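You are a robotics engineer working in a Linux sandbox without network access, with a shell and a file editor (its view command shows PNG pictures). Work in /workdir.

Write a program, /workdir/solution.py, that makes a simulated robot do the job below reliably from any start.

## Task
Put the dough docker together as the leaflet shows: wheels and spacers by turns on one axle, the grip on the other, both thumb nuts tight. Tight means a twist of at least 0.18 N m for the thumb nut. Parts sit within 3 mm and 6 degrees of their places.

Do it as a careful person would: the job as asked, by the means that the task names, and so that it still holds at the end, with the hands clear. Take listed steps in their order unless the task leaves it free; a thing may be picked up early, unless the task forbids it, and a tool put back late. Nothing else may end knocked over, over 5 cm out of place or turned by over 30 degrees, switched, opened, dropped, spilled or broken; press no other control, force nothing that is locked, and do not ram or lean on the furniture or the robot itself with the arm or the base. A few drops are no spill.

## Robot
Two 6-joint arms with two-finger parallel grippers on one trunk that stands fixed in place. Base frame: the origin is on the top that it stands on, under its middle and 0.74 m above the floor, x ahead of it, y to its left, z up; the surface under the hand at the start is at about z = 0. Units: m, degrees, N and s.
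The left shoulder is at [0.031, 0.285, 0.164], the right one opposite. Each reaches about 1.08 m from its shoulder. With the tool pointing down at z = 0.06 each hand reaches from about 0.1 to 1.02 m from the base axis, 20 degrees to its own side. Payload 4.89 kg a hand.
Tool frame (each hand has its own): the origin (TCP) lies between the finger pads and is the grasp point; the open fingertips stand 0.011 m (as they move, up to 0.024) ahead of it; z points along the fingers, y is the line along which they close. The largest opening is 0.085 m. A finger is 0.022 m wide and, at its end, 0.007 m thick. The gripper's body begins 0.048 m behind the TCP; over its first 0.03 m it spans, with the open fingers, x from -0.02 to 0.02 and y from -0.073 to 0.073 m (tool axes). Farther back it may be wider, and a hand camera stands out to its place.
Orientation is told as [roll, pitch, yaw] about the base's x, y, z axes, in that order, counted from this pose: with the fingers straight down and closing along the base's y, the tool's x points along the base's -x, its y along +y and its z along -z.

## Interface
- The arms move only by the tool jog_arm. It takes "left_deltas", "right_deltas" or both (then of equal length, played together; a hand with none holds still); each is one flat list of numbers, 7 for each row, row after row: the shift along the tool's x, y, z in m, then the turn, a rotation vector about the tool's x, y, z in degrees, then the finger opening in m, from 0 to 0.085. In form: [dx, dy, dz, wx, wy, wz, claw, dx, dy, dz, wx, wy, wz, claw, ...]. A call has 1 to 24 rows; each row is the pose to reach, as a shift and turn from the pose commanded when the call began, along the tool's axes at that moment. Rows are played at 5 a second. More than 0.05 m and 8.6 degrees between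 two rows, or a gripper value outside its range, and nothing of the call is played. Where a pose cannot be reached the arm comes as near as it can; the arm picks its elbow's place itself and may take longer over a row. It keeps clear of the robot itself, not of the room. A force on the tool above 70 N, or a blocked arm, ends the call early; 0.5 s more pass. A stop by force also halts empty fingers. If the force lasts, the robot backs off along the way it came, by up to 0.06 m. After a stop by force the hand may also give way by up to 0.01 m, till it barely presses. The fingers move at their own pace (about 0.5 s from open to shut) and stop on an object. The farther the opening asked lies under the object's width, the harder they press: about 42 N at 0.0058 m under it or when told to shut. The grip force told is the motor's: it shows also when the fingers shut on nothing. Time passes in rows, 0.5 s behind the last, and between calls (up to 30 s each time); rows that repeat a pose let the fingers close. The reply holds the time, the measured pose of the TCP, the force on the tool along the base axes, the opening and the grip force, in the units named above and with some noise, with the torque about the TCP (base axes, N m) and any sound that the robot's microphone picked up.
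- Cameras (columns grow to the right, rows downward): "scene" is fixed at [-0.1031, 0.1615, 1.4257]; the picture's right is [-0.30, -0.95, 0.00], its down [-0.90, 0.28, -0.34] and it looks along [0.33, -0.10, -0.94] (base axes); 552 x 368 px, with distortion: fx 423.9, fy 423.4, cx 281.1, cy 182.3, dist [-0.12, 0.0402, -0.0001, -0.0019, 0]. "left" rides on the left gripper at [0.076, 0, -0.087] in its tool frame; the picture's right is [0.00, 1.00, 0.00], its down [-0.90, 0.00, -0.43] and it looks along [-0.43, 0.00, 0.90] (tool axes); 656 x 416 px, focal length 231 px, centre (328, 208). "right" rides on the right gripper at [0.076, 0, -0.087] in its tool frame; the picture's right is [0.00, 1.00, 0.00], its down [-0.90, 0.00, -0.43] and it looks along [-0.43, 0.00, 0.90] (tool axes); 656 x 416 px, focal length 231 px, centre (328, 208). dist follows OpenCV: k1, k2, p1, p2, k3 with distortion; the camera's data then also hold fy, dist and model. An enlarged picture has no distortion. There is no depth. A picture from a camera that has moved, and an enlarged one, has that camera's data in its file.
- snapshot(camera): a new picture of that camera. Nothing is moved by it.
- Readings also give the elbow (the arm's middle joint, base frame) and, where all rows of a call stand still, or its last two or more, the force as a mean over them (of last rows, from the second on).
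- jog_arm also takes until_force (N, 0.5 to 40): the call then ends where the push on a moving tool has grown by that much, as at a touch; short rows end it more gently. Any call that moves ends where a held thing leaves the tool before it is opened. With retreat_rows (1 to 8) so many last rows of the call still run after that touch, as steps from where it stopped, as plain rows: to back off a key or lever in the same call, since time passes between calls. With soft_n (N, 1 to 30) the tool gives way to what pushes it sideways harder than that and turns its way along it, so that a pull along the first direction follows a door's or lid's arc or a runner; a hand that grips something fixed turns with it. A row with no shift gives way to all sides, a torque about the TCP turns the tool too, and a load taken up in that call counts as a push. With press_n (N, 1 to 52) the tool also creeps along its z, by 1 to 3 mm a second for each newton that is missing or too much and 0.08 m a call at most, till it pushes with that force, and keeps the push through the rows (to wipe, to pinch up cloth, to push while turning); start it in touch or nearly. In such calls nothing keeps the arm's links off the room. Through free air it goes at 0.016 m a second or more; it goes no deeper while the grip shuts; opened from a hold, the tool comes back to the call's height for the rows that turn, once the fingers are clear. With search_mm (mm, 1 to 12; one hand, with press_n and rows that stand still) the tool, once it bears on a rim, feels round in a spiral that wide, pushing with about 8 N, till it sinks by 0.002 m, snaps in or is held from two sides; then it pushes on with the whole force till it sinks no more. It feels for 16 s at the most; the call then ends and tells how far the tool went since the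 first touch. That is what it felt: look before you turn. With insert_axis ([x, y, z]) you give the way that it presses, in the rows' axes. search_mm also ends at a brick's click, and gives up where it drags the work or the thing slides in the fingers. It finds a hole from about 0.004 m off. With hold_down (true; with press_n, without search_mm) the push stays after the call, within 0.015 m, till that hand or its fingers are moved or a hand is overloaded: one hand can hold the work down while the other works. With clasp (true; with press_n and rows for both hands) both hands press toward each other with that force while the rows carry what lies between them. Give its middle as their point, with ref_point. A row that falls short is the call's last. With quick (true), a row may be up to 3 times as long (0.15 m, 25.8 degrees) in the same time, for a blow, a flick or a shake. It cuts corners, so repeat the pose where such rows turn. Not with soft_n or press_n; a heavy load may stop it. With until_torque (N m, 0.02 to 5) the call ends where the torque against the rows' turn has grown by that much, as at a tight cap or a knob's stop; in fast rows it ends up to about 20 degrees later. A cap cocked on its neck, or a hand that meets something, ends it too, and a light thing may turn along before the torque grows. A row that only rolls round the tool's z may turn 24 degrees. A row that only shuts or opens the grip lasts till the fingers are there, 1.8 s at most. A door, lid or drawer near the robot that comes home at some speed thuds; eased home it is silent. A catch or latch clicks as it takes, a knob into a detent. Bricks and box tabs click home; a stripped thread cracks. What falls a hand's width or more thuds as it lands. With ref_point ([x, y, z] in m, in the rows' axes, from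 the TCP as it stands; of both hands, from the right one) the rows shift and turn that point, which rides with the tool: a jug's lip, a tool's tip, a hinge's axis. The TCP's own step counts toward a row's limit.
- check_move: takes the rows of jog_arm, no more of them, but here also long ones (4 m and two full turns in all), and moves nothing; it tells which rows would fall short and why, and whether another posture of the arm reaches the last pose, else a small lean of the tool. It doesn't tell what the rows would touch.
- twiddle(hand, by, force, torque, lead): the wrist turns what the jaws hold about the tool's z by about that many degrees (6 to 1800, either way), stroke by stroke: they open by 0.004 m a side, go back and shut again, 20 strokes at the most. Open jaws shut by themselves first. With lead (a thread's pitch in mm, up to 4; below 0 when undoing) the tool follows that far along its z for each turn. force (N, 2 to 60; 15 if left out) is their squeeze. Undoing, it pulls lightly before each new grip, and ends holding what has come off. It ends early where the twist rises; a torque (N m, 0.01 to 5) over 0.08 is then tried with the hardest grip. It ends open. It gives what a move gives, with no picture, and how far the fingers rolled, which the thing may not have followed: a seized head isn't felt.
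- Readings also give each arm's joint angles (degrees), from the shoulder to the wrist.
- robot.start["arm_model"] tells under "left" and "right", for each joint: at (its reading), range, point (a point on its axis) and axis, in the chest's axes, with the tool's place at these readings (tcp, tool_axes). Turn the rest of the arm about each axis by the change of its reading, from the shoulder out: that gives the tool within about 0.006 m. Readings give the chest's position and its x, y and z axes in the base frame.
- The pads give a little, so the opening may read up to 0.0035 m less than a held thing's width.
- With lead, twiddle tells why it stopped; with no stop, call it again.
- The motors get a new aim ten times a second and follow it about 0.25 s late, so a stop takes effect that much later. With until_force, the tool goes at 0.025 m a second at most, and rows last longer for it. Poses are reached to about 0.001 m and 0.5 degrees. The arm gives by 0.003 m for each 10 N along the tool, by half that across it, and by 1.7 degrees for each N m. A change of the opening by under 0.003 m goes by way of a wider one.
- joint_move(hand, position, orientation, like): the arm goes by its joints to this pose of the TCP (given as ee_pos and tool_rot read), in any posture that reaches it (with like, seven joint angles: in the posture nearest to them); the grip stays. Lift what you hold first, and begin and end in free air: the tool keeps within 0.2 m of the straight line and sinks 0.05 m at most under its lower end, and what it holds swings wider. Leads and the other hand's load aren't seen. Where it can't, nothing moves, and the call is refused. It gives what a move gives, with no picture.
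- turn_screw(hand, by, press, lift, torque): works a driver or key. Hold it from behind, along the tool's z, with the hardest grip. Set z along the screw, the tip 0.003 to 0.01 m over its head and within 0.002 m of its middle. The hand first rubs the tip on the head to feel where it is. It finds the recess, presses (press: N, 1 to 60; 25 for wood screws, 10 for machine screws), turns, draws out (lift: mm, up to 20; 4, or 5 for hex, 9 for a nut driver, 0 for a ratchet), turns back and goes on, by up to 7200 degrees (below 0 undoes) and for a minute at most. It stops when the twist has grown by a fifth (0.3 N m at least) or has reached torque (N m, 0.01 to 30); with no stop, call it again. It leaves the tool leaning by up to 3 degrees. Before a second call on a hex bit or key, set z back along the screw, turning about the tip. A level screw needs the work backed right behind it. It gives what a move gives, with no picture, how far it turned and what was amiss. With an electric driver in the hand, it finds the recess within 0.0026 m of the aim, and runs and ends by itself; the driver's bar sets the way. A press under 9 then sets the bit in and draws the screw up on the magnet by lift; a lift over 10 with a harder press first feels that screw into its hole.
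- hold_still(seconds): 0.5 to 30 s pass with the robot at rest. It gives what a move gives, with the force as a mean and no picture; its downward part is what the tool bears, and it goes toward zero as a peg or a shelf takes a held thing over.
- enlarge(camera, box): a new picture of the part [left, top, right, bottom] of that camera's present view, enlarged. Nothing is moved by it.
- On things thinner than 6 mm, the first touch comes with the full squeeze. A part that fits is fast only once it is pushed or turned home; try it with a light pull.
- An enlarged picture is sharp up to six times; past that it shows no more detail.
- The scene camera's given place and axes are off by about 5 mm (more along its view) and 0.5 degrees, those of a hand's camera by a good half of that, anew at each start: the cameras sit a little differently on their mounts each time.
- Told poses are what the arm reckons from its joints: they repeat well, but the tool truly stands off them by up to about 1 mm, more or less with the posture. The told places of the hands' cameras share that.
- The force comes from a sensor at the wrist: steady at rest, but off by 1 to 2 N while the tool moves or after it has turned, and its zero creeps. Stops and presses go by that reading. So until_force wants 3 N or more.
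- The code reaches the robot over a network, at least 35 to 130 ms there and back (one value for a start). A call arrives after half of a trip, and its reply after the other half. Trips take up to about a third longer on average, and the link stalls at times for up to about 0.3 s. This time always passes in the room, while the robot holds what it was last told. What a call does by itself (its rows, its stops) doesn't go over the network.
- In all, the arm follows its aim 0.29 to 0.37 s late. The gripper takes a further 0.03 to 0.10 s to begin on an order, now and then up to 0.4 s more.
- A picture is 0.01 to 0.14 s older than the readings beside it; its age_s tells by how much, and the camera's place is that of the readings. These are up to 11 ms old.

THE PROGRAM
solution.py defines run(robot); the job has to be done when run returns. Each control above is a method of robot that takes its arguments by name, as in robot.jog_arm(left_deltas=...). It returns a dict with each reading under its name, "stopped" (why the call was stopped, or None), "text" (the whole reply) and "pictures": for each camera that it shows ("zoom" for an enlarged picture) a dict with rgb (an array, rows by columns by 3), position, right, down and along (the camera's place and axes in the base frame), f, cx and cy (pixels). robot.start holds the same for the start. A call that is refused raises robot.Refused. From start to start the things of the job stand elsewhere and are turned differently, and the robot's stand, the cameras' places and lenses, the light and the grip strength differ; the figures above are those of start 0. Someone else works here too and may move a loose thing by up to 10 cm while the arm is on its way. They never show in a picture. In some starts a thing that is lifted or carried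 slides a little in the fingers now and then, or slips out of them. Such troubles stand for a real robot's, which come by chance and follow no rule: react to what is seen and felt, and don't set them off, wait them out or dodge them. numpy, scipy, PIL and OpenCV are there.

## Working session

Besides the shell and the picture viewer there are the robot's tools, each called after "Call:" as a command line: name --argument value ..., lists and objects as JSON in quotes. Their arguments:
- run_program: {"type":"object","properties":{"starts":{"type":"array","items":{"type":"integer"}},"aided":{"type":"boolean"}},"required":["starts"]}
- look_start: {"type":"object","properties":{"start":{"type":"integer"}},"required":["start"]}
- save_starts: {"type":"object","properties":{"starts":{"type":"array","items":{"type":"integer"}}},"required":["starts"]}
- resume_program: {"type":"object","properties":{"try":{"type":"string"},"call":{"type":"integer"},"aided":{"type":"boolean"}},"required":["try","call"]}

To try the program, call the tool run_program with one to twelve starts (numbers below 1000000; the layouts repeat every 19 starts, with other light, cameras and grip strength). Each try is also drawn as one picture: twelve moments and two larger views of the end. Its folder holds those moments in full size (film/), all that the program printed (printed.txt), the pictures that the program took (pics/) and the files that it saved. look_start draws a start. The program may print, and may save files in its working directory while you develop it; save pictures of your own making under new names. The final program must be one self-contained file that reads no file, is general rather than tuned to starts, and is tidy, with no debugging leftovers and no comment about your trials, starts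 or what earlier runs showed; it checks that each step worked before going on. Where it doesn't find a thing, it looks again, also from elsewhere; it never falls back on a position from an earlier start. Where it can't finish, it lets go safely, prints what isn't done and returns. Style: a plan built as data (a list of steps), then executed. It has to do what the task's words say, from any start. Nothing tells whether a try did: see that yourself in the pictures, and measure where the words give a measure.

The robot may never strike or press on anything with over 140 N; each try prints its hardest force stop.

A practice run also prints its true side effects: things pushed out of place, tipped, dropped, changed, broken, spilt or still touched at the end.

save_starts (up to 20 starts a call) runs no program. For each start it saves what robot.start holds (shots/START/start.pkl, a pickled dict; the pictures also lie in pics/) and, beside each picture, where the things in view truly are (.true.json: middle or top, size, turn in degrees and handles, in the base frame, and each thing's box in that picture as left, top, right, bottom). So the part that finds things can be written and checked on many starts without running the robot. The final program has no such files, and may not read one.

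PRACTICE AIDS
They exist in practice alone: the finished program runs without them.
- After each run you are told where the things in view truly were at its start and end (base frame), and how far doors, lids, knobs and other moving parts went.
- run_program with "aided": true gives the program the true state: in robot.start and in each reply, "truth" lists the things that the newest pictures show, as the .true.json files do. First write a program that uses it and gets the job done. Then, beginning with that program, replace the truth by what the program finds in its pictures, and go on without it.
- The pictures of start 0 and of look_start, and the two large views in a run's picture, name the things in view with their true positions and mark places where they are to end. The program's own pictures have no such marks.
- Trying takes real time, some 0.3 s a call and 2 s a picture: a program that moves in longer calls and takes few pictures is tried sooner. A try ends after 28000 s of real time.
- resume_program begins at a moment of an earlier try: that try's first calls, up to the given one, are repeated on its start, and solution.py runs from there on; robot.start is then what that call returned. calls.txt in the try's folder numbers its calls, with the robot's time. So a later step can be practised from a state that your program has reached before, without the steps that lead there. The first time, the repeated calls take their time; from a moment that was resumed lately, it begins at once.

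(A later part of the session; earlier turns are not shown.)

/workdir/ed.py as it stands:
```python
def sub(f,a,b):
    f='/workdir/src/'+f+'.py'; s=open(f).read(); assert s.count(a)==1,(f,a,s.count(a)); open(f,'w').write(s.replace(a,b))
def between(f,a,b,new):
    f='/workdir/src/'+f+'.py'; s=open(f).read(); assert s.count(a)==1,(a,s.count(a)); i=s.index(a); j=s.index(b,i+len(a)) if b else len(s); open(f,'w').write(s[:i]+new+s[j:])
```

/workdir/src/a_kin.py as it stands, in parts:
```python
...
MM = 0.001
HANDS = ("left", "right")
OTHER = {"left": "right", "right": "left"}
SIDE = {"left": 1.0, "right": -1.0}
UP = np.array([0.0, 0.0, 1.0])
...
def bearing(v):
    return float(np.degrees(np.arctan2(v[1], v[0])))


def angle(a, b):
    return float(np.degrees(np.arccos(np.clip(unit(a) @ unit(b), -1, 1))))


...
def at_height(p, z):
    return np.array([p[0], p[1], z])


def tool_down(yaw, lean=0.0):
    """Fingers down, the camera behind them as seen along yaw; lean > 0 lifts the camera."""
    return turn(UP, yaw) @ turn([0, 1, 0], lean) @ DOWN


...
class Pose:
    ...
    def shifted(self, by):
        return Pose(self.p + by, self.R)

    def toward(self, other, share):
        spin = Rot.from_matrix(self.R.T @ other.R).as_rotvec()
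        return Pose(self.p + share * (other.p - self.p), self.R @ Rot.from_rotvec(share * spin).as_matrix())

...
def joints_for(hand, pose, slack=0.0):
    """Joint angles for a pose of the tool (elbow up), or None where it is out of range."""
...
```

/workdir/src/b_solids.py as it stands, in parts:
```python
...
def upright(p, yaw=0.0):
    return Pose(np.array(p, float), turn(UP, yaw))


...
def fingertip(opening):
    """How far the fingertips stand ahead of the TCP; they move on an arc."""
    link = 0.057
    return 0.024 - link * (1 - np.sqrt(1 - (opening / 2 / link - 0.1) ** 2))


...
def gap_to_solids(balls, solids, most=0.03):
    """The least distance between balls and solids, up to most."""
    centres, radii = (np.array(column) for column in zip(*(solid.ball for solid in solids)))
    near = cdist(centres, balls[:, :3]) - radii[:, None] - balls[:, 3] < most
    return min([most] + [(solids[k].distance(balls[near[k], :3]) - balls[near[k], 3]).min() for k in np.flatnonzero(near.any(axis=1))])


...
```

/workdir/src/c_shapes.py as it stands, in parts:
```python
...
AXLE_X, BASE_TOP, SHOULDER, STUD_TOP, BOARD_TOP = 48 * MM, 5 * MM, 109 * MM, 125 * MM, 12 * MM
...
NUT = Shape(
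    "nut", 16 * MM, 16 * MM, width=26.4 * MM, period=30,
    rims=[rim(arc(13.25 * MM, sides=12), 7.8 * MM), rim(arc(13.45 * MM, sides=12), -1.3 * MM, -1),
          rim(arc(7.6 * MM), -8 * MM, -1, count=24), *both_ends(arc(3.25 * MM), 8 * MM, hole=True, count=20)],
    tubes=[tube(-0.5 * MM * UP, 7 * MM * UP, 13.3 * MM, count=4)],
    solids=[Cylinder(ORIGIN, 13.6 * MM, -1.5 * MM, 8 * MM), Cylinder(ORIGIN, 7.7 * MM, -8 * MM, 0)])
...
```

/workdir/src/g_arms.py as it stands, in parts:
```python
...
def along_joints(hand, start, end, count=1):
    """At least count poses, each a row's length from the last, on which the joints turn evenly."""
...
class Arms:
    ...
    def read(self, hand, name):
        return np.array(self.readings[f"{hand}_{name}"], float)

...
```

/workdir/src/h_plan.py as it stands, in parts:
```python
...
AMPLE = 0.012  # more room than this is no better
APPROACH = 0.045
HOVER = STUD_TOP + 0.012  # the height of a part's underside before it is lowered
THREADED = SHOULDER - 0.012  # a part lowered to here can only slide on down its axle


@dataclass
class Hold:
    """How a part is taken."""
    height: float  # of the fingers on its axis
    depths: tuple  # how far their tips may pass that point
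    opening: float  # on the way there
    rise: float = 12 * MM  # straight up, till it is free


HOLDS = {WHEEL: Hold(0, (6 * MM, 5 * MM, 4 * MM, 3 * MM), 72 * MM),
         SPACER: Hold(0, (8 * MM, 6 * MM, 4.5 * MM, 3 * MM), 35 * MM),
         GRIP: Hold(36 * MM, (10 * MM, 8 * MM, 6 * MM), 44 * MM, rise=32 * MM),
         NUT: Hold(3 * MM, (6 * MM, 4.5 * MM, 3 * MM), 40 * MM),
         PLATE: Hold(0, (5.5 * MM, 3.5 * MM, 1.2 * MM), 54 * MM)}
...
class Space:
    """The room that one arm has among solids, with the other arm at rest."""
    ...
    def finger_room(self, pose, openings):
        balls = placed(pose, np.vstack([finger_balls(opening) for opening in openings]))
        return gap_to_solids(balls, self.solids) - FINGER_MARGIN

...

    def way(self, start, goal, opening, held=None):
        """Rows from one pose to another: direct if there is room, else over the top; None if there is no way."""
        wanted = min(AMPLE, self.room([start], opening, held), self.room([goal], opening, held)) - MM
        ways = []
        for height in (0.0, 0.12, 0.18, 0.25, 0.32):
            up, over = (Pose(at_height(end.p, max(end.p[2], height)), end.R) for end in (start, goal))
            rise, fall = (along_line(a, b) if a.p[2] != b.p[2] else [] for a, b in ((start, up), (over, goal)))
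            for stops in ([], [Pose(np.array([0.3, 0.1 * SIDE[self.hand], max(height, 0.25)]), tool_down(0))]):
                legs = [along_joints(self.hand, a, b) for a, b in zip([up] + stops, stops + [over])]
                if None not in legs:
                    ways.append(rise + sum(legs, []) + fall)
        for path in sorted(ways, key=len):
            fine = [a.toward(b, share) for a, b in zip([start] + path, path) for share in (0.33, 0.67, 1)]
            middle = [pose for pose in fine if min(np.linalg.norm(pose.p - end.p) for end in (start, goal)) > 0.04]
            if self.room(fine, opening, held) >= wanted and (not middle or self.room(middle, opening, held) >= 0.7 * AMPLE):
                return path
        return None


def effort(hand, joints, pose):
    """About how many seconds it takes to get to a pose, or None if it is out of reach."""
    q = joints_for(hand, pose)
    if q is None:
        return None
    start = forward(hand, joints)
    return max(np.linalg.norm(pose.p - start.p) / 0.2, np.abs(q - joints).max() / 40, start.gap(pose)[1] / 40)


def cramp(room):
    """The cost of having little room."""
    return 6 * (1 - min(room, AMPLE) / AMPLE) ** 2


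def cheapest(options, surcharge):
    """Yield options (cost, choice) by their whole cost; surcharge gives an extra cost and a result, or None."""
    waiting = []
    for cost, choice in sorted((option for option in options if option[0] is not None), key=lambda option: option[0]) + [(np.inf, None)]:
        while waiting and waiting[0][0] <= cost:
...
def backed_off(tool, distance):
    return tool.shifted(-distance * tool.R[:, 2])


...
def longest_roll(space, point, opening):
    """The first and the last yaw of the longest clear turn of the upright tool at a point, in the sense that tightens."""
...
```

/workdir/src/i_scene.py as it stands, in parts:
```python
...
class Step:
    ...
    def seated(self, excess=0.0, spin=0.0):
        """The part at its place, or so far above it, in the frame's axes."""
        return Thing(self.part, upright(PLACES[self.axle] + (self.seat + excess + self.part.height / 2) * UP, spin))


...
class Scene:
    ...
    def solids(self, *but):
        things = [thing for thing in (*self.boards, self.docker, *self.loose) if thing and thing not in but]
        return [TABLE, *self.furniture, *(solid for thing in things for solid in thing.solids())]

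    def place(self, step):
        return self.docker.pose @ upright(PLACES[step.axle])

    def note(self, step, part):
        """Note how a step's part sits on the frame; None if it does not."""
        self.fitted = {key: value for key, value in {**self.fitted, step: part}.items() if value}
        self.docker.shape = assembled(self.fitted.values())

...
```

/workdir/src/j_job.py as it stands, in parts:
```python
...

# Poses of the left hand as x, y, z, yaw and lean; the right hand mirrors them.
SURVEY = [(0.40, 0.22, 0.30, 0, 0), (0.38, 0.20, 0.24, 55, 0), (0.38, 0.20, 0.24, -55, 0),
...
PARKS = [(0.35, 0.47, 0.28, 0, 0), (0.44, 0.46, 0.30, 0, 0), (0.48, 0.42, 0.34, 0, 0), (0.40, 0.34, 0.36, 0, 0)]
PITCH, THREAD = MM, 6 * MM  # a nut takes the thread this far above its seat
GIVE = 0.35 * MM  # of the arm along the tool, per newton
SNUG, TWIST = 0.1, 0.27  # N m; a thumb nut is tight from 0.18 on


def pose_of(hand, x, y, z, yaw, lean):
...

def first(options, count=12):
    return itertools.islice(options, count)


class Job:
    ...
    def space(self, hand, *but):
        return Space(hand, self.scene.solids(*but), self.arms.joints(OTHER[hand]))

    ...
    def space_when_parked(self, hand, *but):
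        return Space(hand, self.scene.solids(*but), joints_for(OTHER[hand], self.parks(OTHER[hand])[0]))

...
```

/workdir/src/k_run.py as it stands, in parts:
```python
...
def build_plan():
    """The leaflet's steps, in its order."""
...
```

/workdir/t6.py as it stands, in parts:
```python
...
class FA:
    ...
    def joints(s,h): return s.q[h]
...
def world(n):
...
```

```bash
cd /workdir; python3 - <<'P'
from ed import *
between('h_plan','def longest_roll','def free_spots','''def longest_roll(space, point):
    """The first and the last yaw of the longest clear turn of the upright tool at a point, in the sense that tightens."""
    best, run = [], []
    for yaw in range(360, -360, -8):
        pose = Pose(point, tool_down(yaw))
        run = run + [yaw] if space.room([pose], HOLDS[NUT].opening) >= 0 else []
        best = max(best, run, key=len)
    return (best[0], best[-1]) if best else (0, 0)


@dataclass
class Teamwork:
    """One hand turns a nut between two yaws, while the other holds a part on the other axle from the side."""
    hand: str
    first_yaw: float
    last_yaw: float
    hold: Pose


def teamworks(spaces, joints, point, post, shape):
    """Ways to turn a nut with the tool at a point while the frame is held at a part on a post, the cheapest first."""
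    options = []
    for hand, yaw, lean, height in itertools.product(HANDS, range(0, 360, 15), (-75, -60, 60, 75, 90), (42 * MM, 71 * MM)):
        hold = backed_off(Pose(at_height(post, height), tool_down(yaw, lean)), fingertip(shape.width) - 10 * MM)
        seconds = effort(OTHER[hand], joints[OTHER[hand]], hold)
        askew = angle(at_height(hold.R[:, 2], 0), at_height(point - post, 0))
        options.append((seconds and 0.3 * seconds + (askew / 45) ** 2 + 20 * height + (lean < 0), (hand, hold)))

    def surcharge(choice):
        hand, hold = choice
        room = spaces[OTHER[hand]].room([backed_off(hold, back) for back in np.linspace(0, APPROACH, 4)], HOLDS[shape].opening)
        if room < 0:
            return None
        first_yaw, last_yaw = longest_roll(Space(hand, spaces[hand].solids, joints_for(OTHER[hand], hold)), point)
        sweep = first_yaw - last_yaw
        return (cramp(3 * room) + 2000 / sweep - 2000 / 360, Teamwork(hand, first_yaw, last_yaw, hold)) if sweep >= 64 else None

    return (team for _, team in cheapest(options, surcharge))


''')
P
cat t6.py
```

```text
from dv import *
# offline: choose / grasps / settings on surveyed layouts
class FA:
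    def __init__(s): s.q={h:joints_for(h,pose_of(h,*PARKS[0])) for h in HANDS}; s.claw={h:WIDE for h in HANDS}
    def joints(s,h): return s.q[h]
    def pose(s,h): return forward(h,s.q[h])
def world(n):
    T=truth_of(n)['things']; sc=Scene(leaflet_solids(T)); W=from_truth(T)
    for t in W:
        if t.tilt>5 and t.tilt<170:
            if t.shape is GRIP: t.pose=Pose(t.pose.p,turn(UP,90)@t.pose.R@turn([0,1,0],90))
            elif t.shape is WHEEL:
                b=min([w for w in W if w.shape is BOARD],key=lambda w:np.linalg.norm(w.pose.p-t.pose.p)); l=b.pose.into(t.pose.p)[:2]/[.1,.125]; k=np.argmax(abs(l)); out=b.pose.R[:,k]*np.sign(l[k])
                t.pose=Pose(t.pose.p,turn(np.cross(UP,out),t.tilt)@t.pose.R)
            else: t.pose=Pose(t.pose.p+.0005*UP,turn(UP,90 if t.tilt>80 else 154 if t.shape is SPACER else 0)@t.pose.R@turn([0,1,0],t.tilt))
    sc.docker=[t for t in W if t.shape is FRAME][0]; sc.loose=[t for t in W if not t.shape.stands]
    sc.boards=with_rails([t for t in W if t.shape is BOARD],[t for t in W if t.shape is PLATE][0].pose.p)
    return sc
if __name__=='__main__':
  for n in eval(sys.argv[1]):
    job=Job.__new__(Job); job.arms=FA(); job.scene=world(n); job.failed=[]; job.held=dict.fromkeys(HANDS); out=[]; t=time.time()
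    for step in build_plan():
        if not any(t.shape is step.part for t in job.scene.loose): continue
        h,part=job.choose(step); g=next(job.grasps_for(h,part,step),None); pre=''
        if not g:
            spots=free_spots(job.scene.solids(part),part.shape.size+.022)[:3]
            g0=next(job.grasps(h,part,lambda *g: layings(*g,spots)),None)
            if g0:
                _,tool=next(layings(job.space_when_parked(h,part),job.arms.joints(h),g0,spots)); pre=f'RELAY{h[0]} {part.pose.p[:2]*1000} v{angle(g0.tool.R[:,2],-UP):.0f} '
                part.pose=(tool@g0.held.pose).shifted(-.002*UP); h,part=job.choose(step); g=next(job.grasps_for(h,part,step),None)
        job.scene.loose.remove(part)
        if g:
            sp=job.space_when_parked(h); c2,(pl,low)=next(settings(sp,job.arms.joints(h),g.held,job.scene.place(step),step.seat)); l,v=angle(g.held.axis,-UP),angle(g.tool.R[:,2],-UP)
            out.append(pre+f"{part.shape.name[:2]}{h[0].upper()}"+(f" l{l:.0f} v{v:.0f} d{(low-step.seat)*1000:.0f} x{g.held.pose.p[0]*1000:.0f}" if l+v>1 else '')+(' narrow' if g.opening<HOLDS[part.shape].opening else ''))
        else: out.append(pre+f'{part.shape.name} NONE {part.pose.p*1000}')
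        job.scene.note(step,step.seated())
        if 0: out.append('roll '+'/'.join(str(np.subtract(*longest_roll(job.space_when_parked(hh),at_height(job.scene.place(step).p,.143),.036))) for hh in HANDS))
    print(n,' | '.join(out),f'{time.time()-t:.0f}s',flush=True)
```

```bash
cd /workdir; cat > t11.py <<'P'
from t6 import *
for n in eval(sys.argv[1]):
    job=Job.__new__(Job); job.arms=FA(); job.scene=world(n); job.scene.loose=[t for t in job.scene.loose if t.shape is NUT][:1]; plan=build_plan()
    for step in plan[:9]: job.scene.note(step,step.seated())
    out=[]; t=time.time()
    for step,other in ((plan[9],plan[7]),(plan[10],plan[0])):
        job.scene.note(step,None)
        spaces={h:job.space_when_parked(h) for h in HANDS}
        point=at_height(job.scene.place(step).p,.145)
        for team in first(teamworks(spaces,job.arms.q,point,job.scene.place(other).p,other.part),1):
            h=OTHER[team.hand]; sp=Space(h,job.scene.solids(),joints_for(team.hand,Pose(point+.045*UP,tool_down(team.first_yaw))))
            w=sp.way(job.arms.pose(h),backed_off(team.hold,APPROACH),HOLDS[other.part].opening)
            out.append(f"{team.hand} sweep {team.first_yaw-team.last_yaw} hold z{team.hold.p[2]*1000:.0f} v{angle(team.hold.R[:,2],-UP):.0f} cam{'up' if team.hold.R[2,0]>0 else 'DOWN'} askew {angle(at_height(team.hold.R[:,2],0),at_height(point-job.scene.place(other).p,0)):.0f} way {w and len(w)}"); break
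        else: out.append('NONE')
        job.scene.note(step,step.seated())
    print(n,job.scene.docker.pose.p[:2],' | '.join(out),f'{time.time()-t:.0f}s',flush=True)
P
(python3 t11.py "range(0,19,2)" > tmp/a.txt & python3 t11.py "range(1,19,2)" > tmp/b.txt; wait); sort -n tmp/a.txt tmp/b.txt
```

```text
0 [0.25 0.03] left sweep 328 hold z49 v60 camup askew 25 way 15 | right sweep 328 hold z47 v60 camup askew 5 way 14 2s
1 [0.21 0.06] right sweep 328 hold z78 v60 camup askew 14 way None | right sweep 328 hold z47 v60 camup askew 1 way 17 3s
2 [0.1  0.12] left sweep 328 hold z49 v60 camup askew 64 way 18 | right sweep 184 hold z47 v60 camup askew 56 way 11 5s
3 [ 0.25 -0.04] left sweep 328 hold z49 v60 camup askew 7 way 17 | left sweep 328 hold z47 v60 camup askew 22 way None 3s
4 [0.45 0.04] right sweep 328 hold z49 v60 camup askew 20 way 15 | left sweep 328 hold z47 v60 camup askew 10 way 15 3s
5 [0.32 0.04] left sweep 328 hold z49 v60 camup askew 9 way 15 | right sweep 328 hold z47 v60 camup askew 39 way 14 3s
6 [0.42 0.04] right sweep 328 hold z49 v60 camup askew 7 way None | right sweep 328 hold z47 v60 camup askew 38 way 15 3s
7 [0.2  0.03] right sweep 328 hold z49 v60 camup askew 1 way 13 | left sweep 328 hold z47 v60 camup askew 61 way 14 2s
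8 [ 0.31 -0.04] left sweep 328 hold z49 v60 camup askew 45 way 13 | left sweep 328 hold z47 v60 camup askew 15 way None 4s
9 [0.16 0.06] right sweep 328 hold z49 v60 camup askew 1 way 16 | NONE 4s
10 [0.19 0.12] left sweep 328 hold z49 v60 camup askew 20 way 19 | right sweep 328 hold z47 v60 camup askew 40 way 11 3s
11 [0.27 0.04] right sweep 328 hold z49 v60 camup askew 21 way None | right sweep 328 hold z47 v60 camup askew 6 way 18 4s
12 [ 0.26 -0.03] right sweep 328 hold z49 v60 camup askew 18 way 15 | left sweep 328 hold z47 v60 camup askew 12 way 14 3s
13 [0.18 0.  ] right sweep 328 hold z45 v75 camup askew 111 way 16 | left sweep 328 hold z47 v60 camup askew 6 way 15 3s
14 [0.18 0.04] left sweep 128 hold z49 v60 camup askew 97 way 15 | right sweep 328 hold z47 v60 camup askew 7 way 12 3s
15 [0.28 0.13] right sweep 328 hold z49 v60 camup askew 13 way None | left sweep 328 hold z47 v60 camup askew 32 way 18 2s
16 [0.38 0.11] right sweep 328 hold z49 v60 camup askew 59 way 13 | right sweep 328 hold z47 v60 camup askew 14 way None 3s
17 [0.23 0.11] right sweep 328 hold z49 v60 camup askew 5 way 13 | right sweep 328 hold z47 v60 camup askew 5 way None 3s
18 [0.38 0.16] left sweep 328 hold z49 v60 camup askew 12 way 18 | right sweep 328 hold z47 v60 camup askew 42 way 15 1s
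```

```bash
cd /workdir; cat > t12.py <<'P'
from t6 import *
import collections
n=9
job=Job.__new__(Job); job.arms=FA(); job.scene=world(n); job.scene.loose=[]; plan=build_plan()
for step in plan: job.scene.note(step,step.seated())
step,other=plan[10],plan[0]
post=job.scene.place(other).p; point=at_height(job.scene.place(step).p,.145); print(post,point)
for hand in HANDS:
    h=OTHER[hand]; sp=job.space_when_parked(h); print('worker',hand,longest_roll(job.space_when_parked(hand),point))
    for lean in (-75,-60,-45,30,45,60,75,90):
      for height in (.071,.1):
        row=''
        for yaw in range(0,360,15):
            hold=backed_off(Pose(at_height(post,height),tool_down(yaw,lean)),fingertip(.057)-.01)
            if joints_for(h,hold) is None: row+='  - '; continue
            r=sp.room([backed_off(hold,b) for b in np.linspace(0,APPROACH,4)],.072)
            if r<0: row+='  x '; continue
            row+=f'{np.subtract(*longest_roll(Space(hand,sp.solids,joints_for(h,hold)),point)):3d} '
        print(f'{lean:4d} {height:.3f}',row)
P
python3 t12.py
```

```text
[0.11 0.07 0.  ] [0.2  0.05 0.14]
worker left (112, -216)
 -75 0.071   -   -   x   x   -   -   -   x   -   -   x   x   x   -   -   -   -   -   -   -   -   x   x   x 
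 -75 0.100   -   -   x   x   x   -   -   x   -   -   x   x   x   -   -   -   -   -   -   -   -   x   x   x 
 -60 0.071   x   x   x   x   x   x   x   x   x   x   x   x   x   x   x   -   -   -   -   x   x   x   x   x 
 -60 0.100   x   x   x   x   x   x   x   x   x   x   x   x   x   x   x   -   -   -   -   x   x   x   x   x 
 -45 0.071   x   x   x   x   x   x   x   x   x   x   x   x   x   x   x   x   -   -   -   x   x   x   x   x 
 -45 0.100   x   x   x   x   x   x   x   x   x   x   x   x   x   x   x   x   -   -   -   x   x   x   x   x 
  30 0.071   x   x   x   x   x   x   x   x   x   x   x   x   x   x   x   x   -   -   x   x   x   x   x   x 
  30 0.100   0   0   x   x   x   x   x   x   x   x   x   x   x   x   x   x   -   -   x   x   x   0   0   0 
  45 0.071   x   x   x   x   x   x   x   x   x   x   x   x   x   x   x   x   -   -   x   x   x   x   x   x 
  45 0.100   x   x   x   x   x   x   x   x   x   x   x   x   x   x   x   x   -   -   x   x   x   x   x   x 
  60 0.071   x   x   x   x   x   x   x   x   x   x   x   x   x   x   x   x   -   -   x   x   x   x   x   x 
  60 0.100   x   x   x   x   x   x   x   x   x   x   x   x   x   x   x   x   -   -   x   x   x   x   x   x 
  75 0.071   x   x   x   x   x   x   x   x   x   x   x   x   -   -   x   x   -   -   -   x   -   -   x   x 
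  75 0.100   x   x   x   x   x   x   x   x   x   x   x   x   -   -   x   x   -   -   -   x   -   -   x   x 
  90 0.071   x   x   x   x   x   x   x   x   x   x   x   x   -   -   -   -   -   -   -   -   -   -   x   x 
  90 0.100   x   x   x   x   x   x   x   x   x   x   x   x   -   -   -   -   -   -   -   -   -   -   x   x 
worker right (224, -104)
 -75 0.071   -   x   x   x   -   -   -   -   -   -   -   -   -   x   x   x   x   -   -   -   -   -   x   - 
 -75 0.100   -   x   x   x   -   -   -   -   -   -   -   -   -   x   x   x   x   -   -   -   -   -   x   - 
 -60 0.071   x   x   x   x   x   x   -   -   -   -   -   x   x   x   x   x   -   -   -   -   -   -   x   x 
 -60 0.100   x   x   x   x   x   x   -   -   -   -   -   x   x   x   x   x   x   -   -   -   -   - 328   x 
 -45 0.071   x   x   x   x   x   x   x   -   -   -   x   x   x   x   x   x   x   -   -   -   -   -   x   x 
 -45 0.100   x   x   x   x   x   x   x   -   -   -   x   x   x   x   x   x   x   -   -   -   -   - 328 328 
  30 0.071   x   x   x   x   x   x   -   -   -   0   x   x   x   x   x   x   x   x   x   x   x   x   x   x 
  30 0.100   0   0   x   x   x   x   x   x   -   0   0   0   x   x   x   x   x   x   x   x   x   0   0   0 
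  45 0.071   x   x   x   x   x   -   -   -   -   -   x   x   x   x   x   x   x   x   x   x   x   x   x   x 
  45 0.100   x   x   x   x   x   -   -   -   -   - 192 192   x   x   x   x   x   x   x   x   x   x   x   x 
  60 0.071   x   x   x   x   -   -   -   -   -   -   x   x   x   x   x   x   x   x   x   x   x   x   x   x 
  60 0.100   x   x   x   x   x   -   -   -   -   - 328   x   x   x   x   x   x   x   x   x   x   x   x   x 
  75 0.071   x   x   x   x   x   -   -   -   -   -   x   -   -   x   x   x   x   x   x   x   x   x   x   x 
  75 0.100   x   x   x   x   x   -   -   -   -   -   x   -   -   x   x   x   x   x   x   x   x   x   x   x 
  90 0.071   x   x   x   x   x   -   -   -   -   -   -   -   -   x   x   x   x   x   x   x   x   x   x   x 
  90 0.100   x   x   x   x   x   -   -   -   -   -   -   -   -   x   x   x   x   x   x   x   x   x   x   x 
```

```bash
cd /workdir; python3 - <<'P'
from ed import *
sub('h_plan','''    for hand, yaw, lean, height in itertools.product(HANDS, range(0, 360, 15), (-75, -60, 60, 75, 90), (42 * MM, 71 * MM)):
''','''    for hand, yaw, lean, height in itertools.product(HANDS, range(0, 360, 10), (-75, -60, -45, 45, 60, 75), (0.042, 0.071, 0.1)):
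''')
sub('h_plan','''        room = spaces[OTHER[hand]].room([backed_off(hold, back) for back in np.linspace(0, APPROACH, 4)], HOLDS[shape].opening)
        if room < 0:
            return None
''','''        space = spaces[OTHER[hand]]
        room = space.room([backed_off(hold, back) for back in np.linspace(0, APPROACH, 4)], HOLDS[shape].opening)
        if room < 0 or space.finger_room(hold, [shape.width + 5 * MM]) < 0:
            return None
''')
P
cat > t11.py <<'P'
from t6 import *
for n in eval(sys.argv[1]):
    rng=np.random.default_rng(n)
    job=Job.__new__(Job); job.arms=FA(); job.scene=world(n%19); job.scene.loose=[t for t in job.scene.loose if t.shape is NUT][:1]; plan=build_plan()
    if n>=19:
        for k in range(100):
            d=job.scene.docker; P=upright(d.pose.p+[*rng.normal(0,.015,2),0],bearing(d.pose.R[:,0])+rng.normal(0,20))
            if gap_to_solids(np.array([[*P.out([x,0,.021]),.02] for x in (-.055,0,.05)]),job.scene.solids(d))>0: d.pose=P; break
    for step in plan[:9]: job.scene.note(step,step.seated())
    out=[]; t=time.time()
    for step,other in ((plan[9],plan[7]),(plan[10],plan[0])):
        job.scene.note(step,step.seated(.006))
        spaces={h:job.space_when_parked(h) for h in HANDS}; worker={h:job.space_when_parked(h,job.scene.docker) for h in HANDS}
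        point=at_height(job.scene.place(step).p,.145)
        job.scene.note(step,None); spaces={h:job.space_when_parked(h) for h in HANDS};job.scene.note(step,step.seated(.006))
        for k,team in enumerate(first(teamworks(spaces,job.arms.q,point,job.scene.place(other).p,other.part),12)):
            h=OTHER[team.hand]
            w=job.space_when_parked(h).way(job.arms.pose(h),backed_off(team.hold,APPROACH),HOLDS[other.part].opening)
            w2=Space(team.hand,job.scene.solids(),joints_for(h,team.hold)).way(job.arms.pose(team.hand),Pose(point+.048*UP,tool_down(team.first_yaw)),.04)
            if w and w2:
                out.append(f"#{k} {team.hand} {team.first_yaw-team.last_yaw} z{team.hold.p[2]*1000:.0f} v{angle(team.hold.R[:,2],-UP):.0f}{'' if team.hold.R[2,0]>0 else 'D'} a{angle(at_height(team.hold.R[:,2],0),at_height(point-job.scene.place(other).p,0)):.0f}"); break
            elif w: out.append('w2!')
        else: out.append('NONE')
        job.scene.note(step,step.seated())
    print(n,job.scene.docker.pose.p[:2],' | '.join(out),f'{time.time()-t:.0f}s',flush=True)
P
(python3 t11.py "range(0,76,2)" > tmp/a.txt & python3 t11.py "range(1,76,2)" > tmp/b.txt; wait); sort -n tmp/a.txt tmp/b.txt | grep -E "NONE|w2|#[1-9]|D a|(left|right) ([0-9]{2}|[12][0-9]{2}) " 
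```

```text
1 [0.21 0.06] #7 left 328 z78 v60D a86 | w2! | #1 right 328 z47 v60 a6 19s
2 [0.1  0.12] #0 left 328 z49 v60 a64 | #0 right 184 z47 v60 a56 12s
6 [0.42 0.04] #8 left 328 z49 v60 a27 | #0 right 328 z47 v60 a33 20s
9 [0.16 0.06] w2! | w2! | w2! | w2! | w2! | #5 right 328 z51 v45 a14 | #0 right 328 z107 v45D a16 17s
11 [0.27 0.04] #8 left 328 z78 v60 a49 | #0 right 328 z47 v60 a1 20s
14 [0.18 0.04] #0 left 328 z51 v45D a87 | #0 right 328 z47 v60 a3 8s
15 [0.28 0.13] #11 left 328 z80 v45D a63 | #0 left 328 z47 v60 a37 31s
17 [0.23 0.11] w2! | #1 right 328 z49 v60 a5 | #0 right 328 z47 v60 a5 7s
21 [0.1  0.15] w2! | w2! | w2! | w2! | w2! | w2! | NONE | w2! | w2! | w2! | w2! | w2! | w2! | w2! | w2! | w2! | w2! | w2! | w2! | NONE 51s
22 [ 0.23 -0.06] #0 left 328 z51 v45 a2 | #0 right 328 z78 v45D a32 7s
25 [0.43 0.04] NONE | #0 right 328 z49 v45 a24 28s
27 [ 0.33 -0.03] #1 right 328 z51 v45 a1 | #0 left 328 z47 v60 a1 8s
28 [0.14 0.06] w2! | w2! | w2! | w2! | w2! | w2! | w2! | #7 left 328 z49 v60 a1 | #0 right 328 z105 v60 a11 18s
29 [0.19 0.12] #2 left 328 z51 v45 a18 | #0 right 328 z47 v60 a32 8s
30 [0.29 0.05] #10 left 328 z49 v60 a68 | #0 left 328 z47 v60 a2 24s
32 [0.2  0.01] #0 right 328 z45 v75 a110 | w2! | #1 left 328 z47 v60 a0 13s
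34 [0.28 0.11] #5 left 328 z49 v60 a32 | #0 right 328 z47 v60 a12 16s
36 [0.22 0.11] w2! | w2! | #3 right 328 z49 v60 a10 | #0 right 328 z47 v60 a0 12s
39 [0.22 0.06] #0 right 328 z51 v45 a18 | w2! | #1 right 328 z47 v60 a2 9s
40 [0.08 0.11] #0 left 328 z45 v75 a109 | #0 left 152 z44 v75 a71 16s
44 [0.44 0.04] #9 left 328 z49 v60 a26 | #0 right 328 z76 v60 a26 23s
49 [0.27 0.06] #4 right 328 z51 v45 a26 | #0 left 328 z47 v60 a16 15s
51 [ 0.17 -0.01] NONE | #0 left 328 z47 v60 a3 10s
52 [0.17 0.04] #0 left 328 z51 v45D a98 | #0 right 328 z47 v60 a2 8s
53 [0.28 0.11] #4 left 328 z51 v45 a35 | #0 right 328 z47 v60 a45 19s
55 [0.25 0.07] w2! | w2! | #3 right 328 z51 v45 a11 | #0 right 328 z76 v60 a9 14s
56 [0.36 0.16] w2! | #5 left 328 z51 v45 a28 | #0 right 328 z47 v60 a22 14s
59 [0.08 0.15] w2! | w2! | w2! | w2! | w2! | w2! | w2! | w2! | w2! | w2! | w2! | w2! | NONE | NONE 42s
60 [ 0.23 -0.05] #2 right 328 z51 v45 a4 | #1 left 328 z76 v60 a4 14s
63 [0.43 0.07] NONE | #0 right 304 z76 v60 a66 24s
64 [0.19 0.03] #0 right 328 z49 v60 a0 | #0 left 328 z107 v45D a10 7s
65 [ 0.29 -0.04] #2 right 328 z51 v45 a5 | #1 left 328 z47 v60 a5 9s
66 [0.17 0.05] w2! | w2! | #3 left 328 z51 v45 a4 | #0 right 328 z107 v45D a6 13s
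67 [0.19 0.12] #3 left 328 z49 v60 a17 | #0 right 328 z47 v60 a33 7s
68 [0.29 0.05] #6 right 328 z49 v60 a35 | #0 right 328 z47 v60 a35 20s
69 [ 0.27 -0.03] #11 left 328 z49 v60 a64 | #0 left 328 z47 v60 a4 20s
71 [0.18 0.04] #0 left 328 z51 v45D a79 | #0 right 328 z47 v60 a1 6s
72 [0.26 0.13] NONE | w2! | #1 left 328 z47 v60 a39 30s
73 [0.36 0.12] #2 right 328 z51 v45 a27 | #1 right 328 z47 v60 a7 9s
74 [0.24 0.12] #0 right 328 z51 v45 a0 | #1 right 328 z47 v60 a20 9s
```

```bash
cd /workdir; cat > t12.py <<'P'
from t6 import *
for n,si in ((1,0),(6,0),(11,0),(15,0),(9,0),(17,0)):
    job=Job.__new__(Job); job.arms=FA(); job.scene=world(n); job.scene.loose=[t for t in job.scene.loose if t.shape is NUT][:1]; plan=build_plan()
    for step in plan[:9]: job.scene.note(step,step.seated())
    step,other=plan[9],plan[7]
    spaces={h:job.space_when_parked(h) for h in HANDS}; point=at_height(job.scene.place(step).p,.145)
    team=next(teamworks(spaces,job.arms.q,point,job.scene.place(other).p,other.part)); h=OTHER[team.hand]
    goal=backed_off(team.hold,APPROACH); sp=spaces[h]
    print(n,h,'q',joints_for(h,goal).round(),'from',job.arms.q[h].round(),'room',sp.room([goal],.044))
    print('   rise',[round(sp.room([goal.shifted(z*UP)],.044)*1000,1) for z in np.arange(0,.3,.03)])
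    print('   back',[round(sp.room([backed_off(goal,z)],.044)*1000,1) for z in np.arange(0,.2,.03)])
    sp=Space(team.hand,job.scene.solids(),joints_for(h,team.hold)); goal=Pose(point+.048*UP,tool_down(team.first_yaw))
    print('   worker rise',[round(sp.room([goal.shifted(z*UP)],.04)*1000,1) for z in np.arange(0,.2,.03)],'park',sp.room([job.arms.pose(team.hand)],.04))
P
python3 t12.py
```

```text
1 left q [  76.    9.  161.  205.  120. -144.] from [-37. -33. 123.  90.  90. -37.] room 0.00437520654788114
   rise [np.float64(4.4), np.float64(3.4), np.float64(12.6), 30.0, 30.0, 30.0, 30.0, 30.0, 30.0, 30.0]
   back [np.float64(4.4), np.float64(4.9), np.float64(12.3), np.float64(26.0), 30.0, 30.0, 30.0]
   worker rise [30.0, 30.0, 30.0, 30.0, 30.0, 30.0, 30.0] park 0.03
6 left q [ 65.  32. 106. 114. 147. -62.] from [-37. -33. 123.  90.  90. -37.] room 0.005515616726889761
   rise [np.float64(5.5), np.float64(7.6), np.float64(5.7), np.float64(8.3), np.float64(9.9), np.float64(16.7), np.float64(21.4), 30.0, 30.0, 30.0]
   back [np.float64(5.5), np.float64(-13.1), np.float64(-40.5), np.float64(-66.1), np.float64(-84.9), np.float64(-101.5), np.float64(-103.2)]
   worker rise [30.0, 30.0, 30.0, 30.0, 30.0, 30.0, 30.0] park 0.03
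11 left q [  72.   12.  153.  196.  124. -138.] from [-37. -33. 123.  90.  90. -37.] room 0.013008602854055865
   rise [np.float64(13.0), np.float64(2.7), np.float64(12.5), 30.0, 30.0, 30.0, 30.0, 30.0, 30.0, 30.0]
   back [np.float64(13.0), np.float64(20.1), 30.0, 30.0, np.float64(25.3), np.float64(20.9), np.float64(20.8)]
   worker rise [30.0, 30.0, 30.0, 30.0, 30.0, 30.0, 30.0] park 0.03
15 left q [  70.    3.  157.  178.  132. -117.] from [-37. -33. 123.  90.  90. -37.] room 0.013008602854055865
   rise [np.float64(13.0), np.float64(3.2), np.float64(12.5), 30.0, 30.0, 30.0, 30.0, 30.0, 30.0, 30.0]
   back [np.float64(13.0), np.float64(20.0), 30.0, 30.0, 30.0, 30.0, 30.0]
   worker rise [30.0, 30.0, 30.0, 30.0, 30.0, 30.0, 30.0] park 0.03
9 left q [ 35.  19. 109.  86.  73.  18.] from [-37. -33. 123.  90.  90. -37.] room 0.013008602854055893
   rise [np.float64(13.0), np.float64(1.6), np.float64(13.0), 30.0, 30.0, 30.0, 30.0, 30.0, 30.0, 30.0]
   back [np.float64(13.0), np.float64(21.1), 30.0, 30.0, 30.0, 30.0, 30.0]
   worker rise [30.0, 30.0, np.float64(21.3), np.float64(14.1), np.float64(12.5), np.float64(13.7), np.float64(14.6)] park 0.03
17 left q [ 21.  19. 110.  85.  75.  15.] from [-37. -33. 123.  90.  90. -37.] room 0.013008602854055924
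   rise [np.float64(13.0), np.float64(1.6), np.float64(12.8), 30.0, 30.0, 30.0, 30.0, 30.0, 30.0, 30.0]
   back [np.float64(13.0), np.float64(20.9), 30.0, 30.0, 30.0, 30.0, np.float64(13.8)]
   worker rise [30.0, np.float64(17.5), np.float64(3.4), np.float64(-5.3), np.float64(-7.6), np.float64(-6.0), np.float64(-5.6)] park 0.03
```

```bash
cd /workdir; python3 - <<'P'
from ed import *
between('h_plan','    def way(self','def effort','''    def way(self, start, goal, opening, held=None):
        """Rows from one pose to another, direct if there is room, else by way of other poses; None if there is no way."""
        ends = [(end.p, self.room([end], opening, held) - MM) for end in (start, goal)]

        def clear(pose):
            wanted = [room + 0.2 * max(np.linalg.norm(pose.p - place) - 0.03, 0) for place, room in ends]
            return self.room([pose], opening, held) >= min(0.7 * AMPLE, *wanted)

        stops = [goal, *retreats(start), *retreats(goal), *(pose_of(self.hand, *spot) for spot in WAYPOINTS)]
        stops = dict(enumerate(stop for stop in stops if joints_for(self.hand, stop) is not None and clear(stop)))
        queue = [(0, 0, 0, start, [])] if ends[1][1] > -2 * MM else []
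        queue += [(hop(self.hand, start, stop) + hop(self.hand, stop, goal), k, 0, start, []) for k, stop in stops.items() if queue and k]
        heapq.heapify(queue)
        while queue:
            cost, k, _, last, path = heapq.heappop(queue)
            leg = k in stops and along_joints(self.hand, last, stops[k])
            if leg and all(clear(a.toward(b, share)) for a, b in zip([last] + leg, leg) for share in (1, 0.33, 0.67)):
                if k == 0:
                    return path + leg
                here = stops.pop(k)
                for n, stop in stops.items():
                    extra = hop(self.hand, here, stop) + hop(self.hand, stop, goal) - hop(self.hand, here, goal)
                    heapq.heappush(queue, (cost + extra + 0.3, n, k, here, path + leg + leg[-1:]))
        return None


def retreats(pose):
    """Poses above and behind a pose of the tool."""
    behind = backed_off(pose, 0.05)
    return [behind] + [Pose(at_height(p, z), pose.R) for p in (pose.p, behind.p) for z in (0.12, 0.18, 0.26) if z > p[2] + 0.02]


def hop(hand, start, end):
    return effort(hand, joints_for(hand, start, 10), end)


''')
sub('h_plan','''THREADED = SHOULDER - 0.012  # a part lowered to here can only slide on down its axle
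''','''THREADED = SHOULDER - 0.012  # a part lowered to here can only slide on down its axle

# Poses of the left hand as x, y, z, yaw and lean; the right hand mirrors them.
SURVEY = [(0.40, 0.22, 0.30, 0, 0), (0.38, 0.20, 0.24, 55, 0), (0.38, 0.20, 0.24, -55, 0),
          (0.34, 0.14, 0.23, 0, -15), (0.28, 0.15, 0.27, 0, 22), (0.36, 0.32, 0.25, 0, 22)]
FURTHER = [(0.42, 0.48, 0.25, 0, 0), (0.30, 0.52, 0.25, 50, 0), (0.24, 0.24, 0.22, 30, 10), (0.22, 0.10, 0.22, -40, 10),
           (0.30, 0.04, 0.24, -90, 0), (0.40, 0.06, 0.26, -130, 0)]
PARKS = [(0.35, 0.47, 0.28, 0, 0), (0.44, 0.46, 0.30, 0, 0), (0.48, 0.42, 0.34, 0, 0), (0.40, 0.34, 0.36, 0, 0)]
WAYPOINTS = [(*place, yaw, 0) for place in ((0.3, 0.1, 0.25), (0.34, 0.26, 0.25), (0.4, 0.15, 0.32)) for yaw in (-120, 0, 100)]


def pose_of(hand, x, y, z, yaw, lean):
    return Pose(np.array([x, y * SIDE[hand], z]), tool_down(yaw * SIDE[hand], lean))
''')
between('j_job','# Poses of the left hand','def first','''PITCH, THREAD = MM, 6 * MM  # a nut takes the thread this far above its seat
SNUG, TIGHT, TWIST = 0.1, 0.22, 0.3  # N m; a thumb nut is tight from 0.18 on


''')
sub('h_plan','''space.room([pose], HOLDS[NUT].opening) >= 0 else []''','''space.room([pose, backed_off(pose, APPROACH)], HOLDS[NUT].opening) >= 0 else []''')
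s=open('t11.py').read()
s=s.replace("w2=Space(team.hand,job.scene.solids(),joints_for(h,team.hold)).way(job.arms.pose(team.hand),Pose(point+.048*UP,tool_down(team.first_yaw)),.04)","w2=any(Space(team.hand,job.scene.solids(),joints_for(h,team.hold)).way(job.arms.pose(team.hand),Pose(point+.048*UP,tool_down(y)),.04) for y in np.linspace(team.first_yaw,team.last_yaw,4))")
open('t11.py','w').write(s)
P
(python3 t11.py "range(0,76,2)" > tmp/a.txt & python3 t11.py "range(1,76,2)" > tmp/b.txt; wait); sort -n tmp/a.txt tmp/b.txt | grep -E "NONE|w2|#[1-9]|D a|(left|right) ([0-9]{2}|[12][0-9]{2}) "; wc -l tmp/a.txt tmp/b.txt
```

```text
2 [0.1  0.12] #0 left 328 z49 v60 a64 | #0 right 184 z47 v60 a56 16s
6 [0.42 0.04] #2 right 328 z51 v45 a17 | #0 right 328 z47 v60 a33 14s
9 [0.16 0.06] w2! | w2! | w2! | #3 right 328 z51 v45 a14 | #0 right 328 z107 v45D a16 28s
14 [0.18 0.04] #0 left 328 z51 v45D a87 | #0 right 328 z47 v60 a3 10s
21 [0.1  0.15] w2! | w2! | w2! | w2! | w2! | w2! | NONE | w2! | w2! | w2! | w2! | w2! | w2! | w2! | w2! | w2! | w2! | w2! | w2! | NONE 57s
22 [ 0.23 -0.06] #0 left 328 z51 v45 a2 | #0 right 328 z78 v45D a32 12s
28 [0.14 0.06] w2! | w2! | w2! | w2! | #4 left 328 z49 v60 a1 | #0 right 328 z105 v60 a11 34s
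40 [0.08 0.11] #0 left 328 z45 v75 a109 | w2! | w2! | #2 left 152 z44 v75 a81 25s
44 [0.44 0.04] #2 right 328 z51 v45 a24 | #0 right 328 z76 v60 a26 18s
51 [ 0.17 -0.01] #0 right 80 z51 v45D a103 | #0 left 328 z47 v60 a3 14s
52 [0.17 0.04] #0 left 328 z51 v45D a98 | #0 right 328 z47 v60 a2 11s
59 [0.08 0.15] w2! | w2! | w2! | w2! | w2! | w2! | w2! | w2! | w2! | w2! | w2! | w2! | NONE | NONE 64s
60 [ 0.23 -0.05] w2! | w2! | #2 right 328 z51 v45 a4 | #0 left 328 z76 v60 a6 17s
64 [0.19 0.03] #0 right 328 z49 v60 a0 | #0 left 328 z107 v45D a10 10s
65 [ 0.29 -0.04] #0 left 328 z51 v45 a5 | #1 left 328 z47 v60 a5 8s
66 [0.17 0.05] w2! | w2! | #2 left 328 z51 v45 a4 | #0 right 328 z107 v45D a6 21s
68 [0.29 0.05] #2 right 328 z51 v45 a25 | #0 right 328 z47 v60 a35 22s
71 [0.18 0.04] #0 left 328 z51 v45D a79 | #0 right 328 z47 v60 a1 10s
73 [0.36 0.12] #1 right 328 z51 v45 a23 | #0 right 328 z47 v60 a3 11s
74 [0.24 0.12] #0 right 328 z51 v45 a0 | #1 right 328 z47 v60 a20 13s
  38 tmp/a.txt
  38 tmp/b.txt
  76 total
```

```bash
cd /workdir; cat > t13.py <<'P'
from t6 import *
for n in eval(sys.argv[1]):
    rng=np.random.default_rng(n)
    job=Job.__new__(Job); job.arms=FA(); job.scene=world(n%19); job.scene.loose=[t for t in job.scene.loose if t.shape is NUT][:1]; plan=build_plan()
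    if n>=19:
        for k in range(100):
            d=job.scene.docker; P=upright(d.pose.p+[*rng.normal(0,.015,2),0],bearing(d.pose.R[:,0])+rng.normal(0,20))
            if gap_to_solids(np.array([[*P.out([x,0,.021]),.02] for x in (-.055,0,.05)]),job.scene.solids(d))>0: d.pose=P; break
    for step in plan[:9]: job.scene.note(step,step.seated())
    out=[]; t=time.time()
    for step,other in ((plan[9],plan[7]),(plan[10],plan[0])):
        job.scene.note(step,step.seated(.006))
        point=at_height(job.scene.place(step).p,.1435)
        spaces={h:job.space_when_parked(h) for h in HANDS}
        for k,team in enumerate(first(teamworks(spaces,job.arms.q,point,job.scene.place(other).p,other.part),12)):
            h=OTHER[team.hand]; above=Pose(point+.045*UP,tool_down((team.first_yaw+team.last_yaw)/2))
            w2=spaces[team.hand].way(job.arms.pose(team.hand),above,.04)
            w=Space(h,job.scene.solids(),joints_for(team.hand,above)).way(job.arms.pose(h),backed_off(team.hold,APPROACH),HOLDS[other.part].opening)
            if w and w2:
                out.append(f"#{k} {team.hand} {team.first_yaw-team.last_yaw} z{team.hold.p[2]*1000:.0f} v{angle(team.hold.R[:,2],-UP):.0f}{'' if team.hold.R[2,0]>0 else 'D'} rows {len(w2)},{len(w)}"); break
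            else: out.append('w!' if w2 else 'w2!')
        else: out.append('NONE')
        job.scene.note(step,step.seated())
    print(n,job.scene.docker.pose.p[:2],' '.join(out),f'{time.time()-t:.0f}s',flush=True)
P
(python3 t13.py "range(0,76,2)" > tmp/a.txt & python3 t13.py "range(1,76,2)" > tmp/b.txt; wait); sort -n tmp/a.txt tmp/b.txt | grep -E "NONE|w2|#[1-9]|(left|right) ([0-9]{2}|[12][0-9]{2}) "; wc -l tmp/a.txt tmp/b.txt
```

```text
Still running in the background as job /tmp/bash_jobs.1000/93306c0bec77 (pid 4582).
```

```bash
cat /tmp/bash_jobs.1000/93306c0bec77/stdout | cut -c1-200
```

```text
1 [0.21 0.06] w! w! w! w! w! w! w! w! #8 right 160 z74 v75 rows 18,15 #0 left 328 z47 v60 rows 14,17 30s
2 [0.1  0.12] #0 left 328 z49 v60 rows 12,18 #0 right 184 z47 v60 rows 22,11 18s
3 [ 0.25 -0.04] #0 left 328 z51 v45 rows 19,16 w! w! w! w! w! w! w! w! w! w! w! w! NONE 38s
6 [0.42 0.04] w! w! #2 left 328 z51 v45 rows 15,31 #0 right 328 z47 v60 rows 17,14 15s
8 [ 0.31 -0.04] #0 left 328 z51 v45 rows 18,16 w! w! w! w! w! w! w! w! w! #9 left 328 z78 v45D rows 18,42 37s
9 [0.16 0.06] #0 right 328 z51 v45 rows 21,15 w! w! w! w! w! w! w! w! NONE 31s
11 [0.27 0.04] w! w! w! w! w! w! w! w! w! w! w! w! NONE #0 left 328 z47 v60 rows 14,18 36s
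15 [0.28 0.13] w! w! w! w! w! w! w! w! w! #9 left 328 z78 v60D rows 11,24 #0 left 328 z47 v60 rows 10,18 27s
16 [0.38 0.11] #0 right 328 z51 v45 rows 22,13 w! w! w! w! w! w! w! w! w! w! w! #11 right 328 z78 v45D rows 23,44 30s
17 [0.23 0.11] #0 right 328 z51 v45 rows 23,13 w! w! w! w! w! w! w! w! w! w! w! w! NONE 22s
20 [0.21 0.07] w! w! w! w! #4 left 328 z80 v45D rows 13,21 #0 right 328 z47 v60 rows 20,13 18s
21 [0.1  0.15] w2! w2! w2! w2! w2! w2! w2! w2! w2! w2! w2! w2! NONE w2! w2! w2! w2! w2! w2! w2! w2! w2! w2! w2! w2! NONE 50s
25 [0.43 0.04] w! w! w! #3 left 328 z51 v45 rows 15,33 #0 right 328 z49 v45 rows 17,14 15s
27 [ 0.33 -0.03] #0 left 328 z51 v45 rows 18,19 w! w! w! w! w! w! w! w! w! w! w! w! NONE 43s
28 [0.14 0.06] #0 right 328 z51 v45 rows 22,16 w! w! w! w! w! w! w! w! w! #9 right 328 z44 v75 rows 19,14 28s
30 [0.29 0.05] w! w! w! w! w! #5 right 328 z51 v45D rows 18,43 #0 left 328 z47 v60 rows 13,16 25s
35 [0.36 0.12] #0 right 328 z51 v45 rows 22,12 w! w! w! w! w! w! w! w! w! w! #10 left 328 z49 v45 rows 11,32 30s
36 [0.22 0.11] #0 right 328 z51 v45 rows 23,13 w! w! w! w! w! w! w! w! w! w! w! w! NONE 26s
39 [0.22 0.06] w! w! w! w! w! w! w! w! w! w! #10 right 128 z74 v75 rows 19,15 #0 left 328 z47 v60 rows 14,17 33s
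40 [0.08 0.11] #0 left 328 z45 v75 rows 12,20 #0 left 152 z44 v75 rows 18,24 23s
41 [ 0.23 -0.04] #0 left 328 z51 v45 rows 19,16 w! w! w! w! w! w! w! w! w! w! w! w! NONE 35s
44 [0.44 0.04] w! w! #2 left 328 z51 v45 rows 15,31 #0 right 328 z76 v60 rows 17,14 16s
46 [ 0.3  -0.02] #0 left 328 z51 v45 rows 17,16 w! w! w! w! w! w! w! w! w! w! w! w! NONE 45s
47 [0.15 0.06] #0 left 328 z49 v60 rows 13,14 w! w! w! w! w! w! w! w! w! w! w! w! NONE 44s
49 [0.27 0.06] w! w! w! w! w! w! w! w! w! w! w! w! NONE #0 left 328 z47 v60 rows 14,18 34s
51 [ 0.17 -0.01] #0 right 72 z51 v45D rows 16,18 #0 left 328 z47 v60 rows 17,16 12s
53 [0.28 0.11] w! w! w! w! w! w! w! w! w! w! w! #11 left 328 z51 v45D rows 11,24 #0 right 328 z47 v60 rows 22,12 24s
54 [0.36 0.11] #0 right 328 z51 v45 rows 21,12 w! w! w! w! w! w! #6 left 328 z49 v45 rows 11,32 22s
55 [0.25 0.07] #0 right 328 z51 v45 rows 21,15 w! w! w! w! w! w! w! w! w! w! w! w! NONE 34s
56 [0.36 0.16] #0 left 328 z51 v45 rows 9,21 w! w! w! w! w! w! w! w! w! w! w! w! NONE 24s
58 [0.21 0.06] w! w! w! #3 right 328 z49 v60 rows 17,13 #0 left 328 z47 v60 rows 12,14 19s
59 [0.08 0.15] w2! w2! w2! w2! w2! w2! w2! w2! w2! w2! w2! w2! NONE w! w! w! w! w! w! w! w! w! w! w! w! NONE 30s
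60 [ 0.23 -0.05] #0 left 328 z51 v45 rows 20,17 w! w! w! w! w! w! w! w! #8 left 328 z78 v45D rows 18,40 31s
65 [ 0.29 -0.04] #0 left 328 z51 v45 rows 19,18 w! w! w! w! w! w! w! w! w! w! w! w! NONE 33s
66 [0.17 0.05] #0 right 328 z51 v45 rows 21,17 w! w! w! #3 right 328 z44 v75 rows 18,14 13s
68 [0.29 0.05] w! w! w! w! w! w! w! w! w! w! w! #11 left 328 z51 v45D rows 14,36 #0 right 328 z47 v60 rows 19,13 39s
72 [0.26 0.13] w! w! w! w! w! w! w! w! w! w! w! w! NONE #0 right 328 z49 v45 rows 23,13 23s
73 [0.36 0.12] w! w! #2 right 328 z51 v45 rows 23,13 w! w! w! w! w! w! w! w! w! w! w! w! NONE 23s
74 [0.24 0.12] #0 right 328 z51 v45 rows 22,12 w! w! w! w! w! w! w! w! w! w! w! w! NONE 22s
  38 tmp/a.txt
  38 tmp/b.txt
  76 total
```

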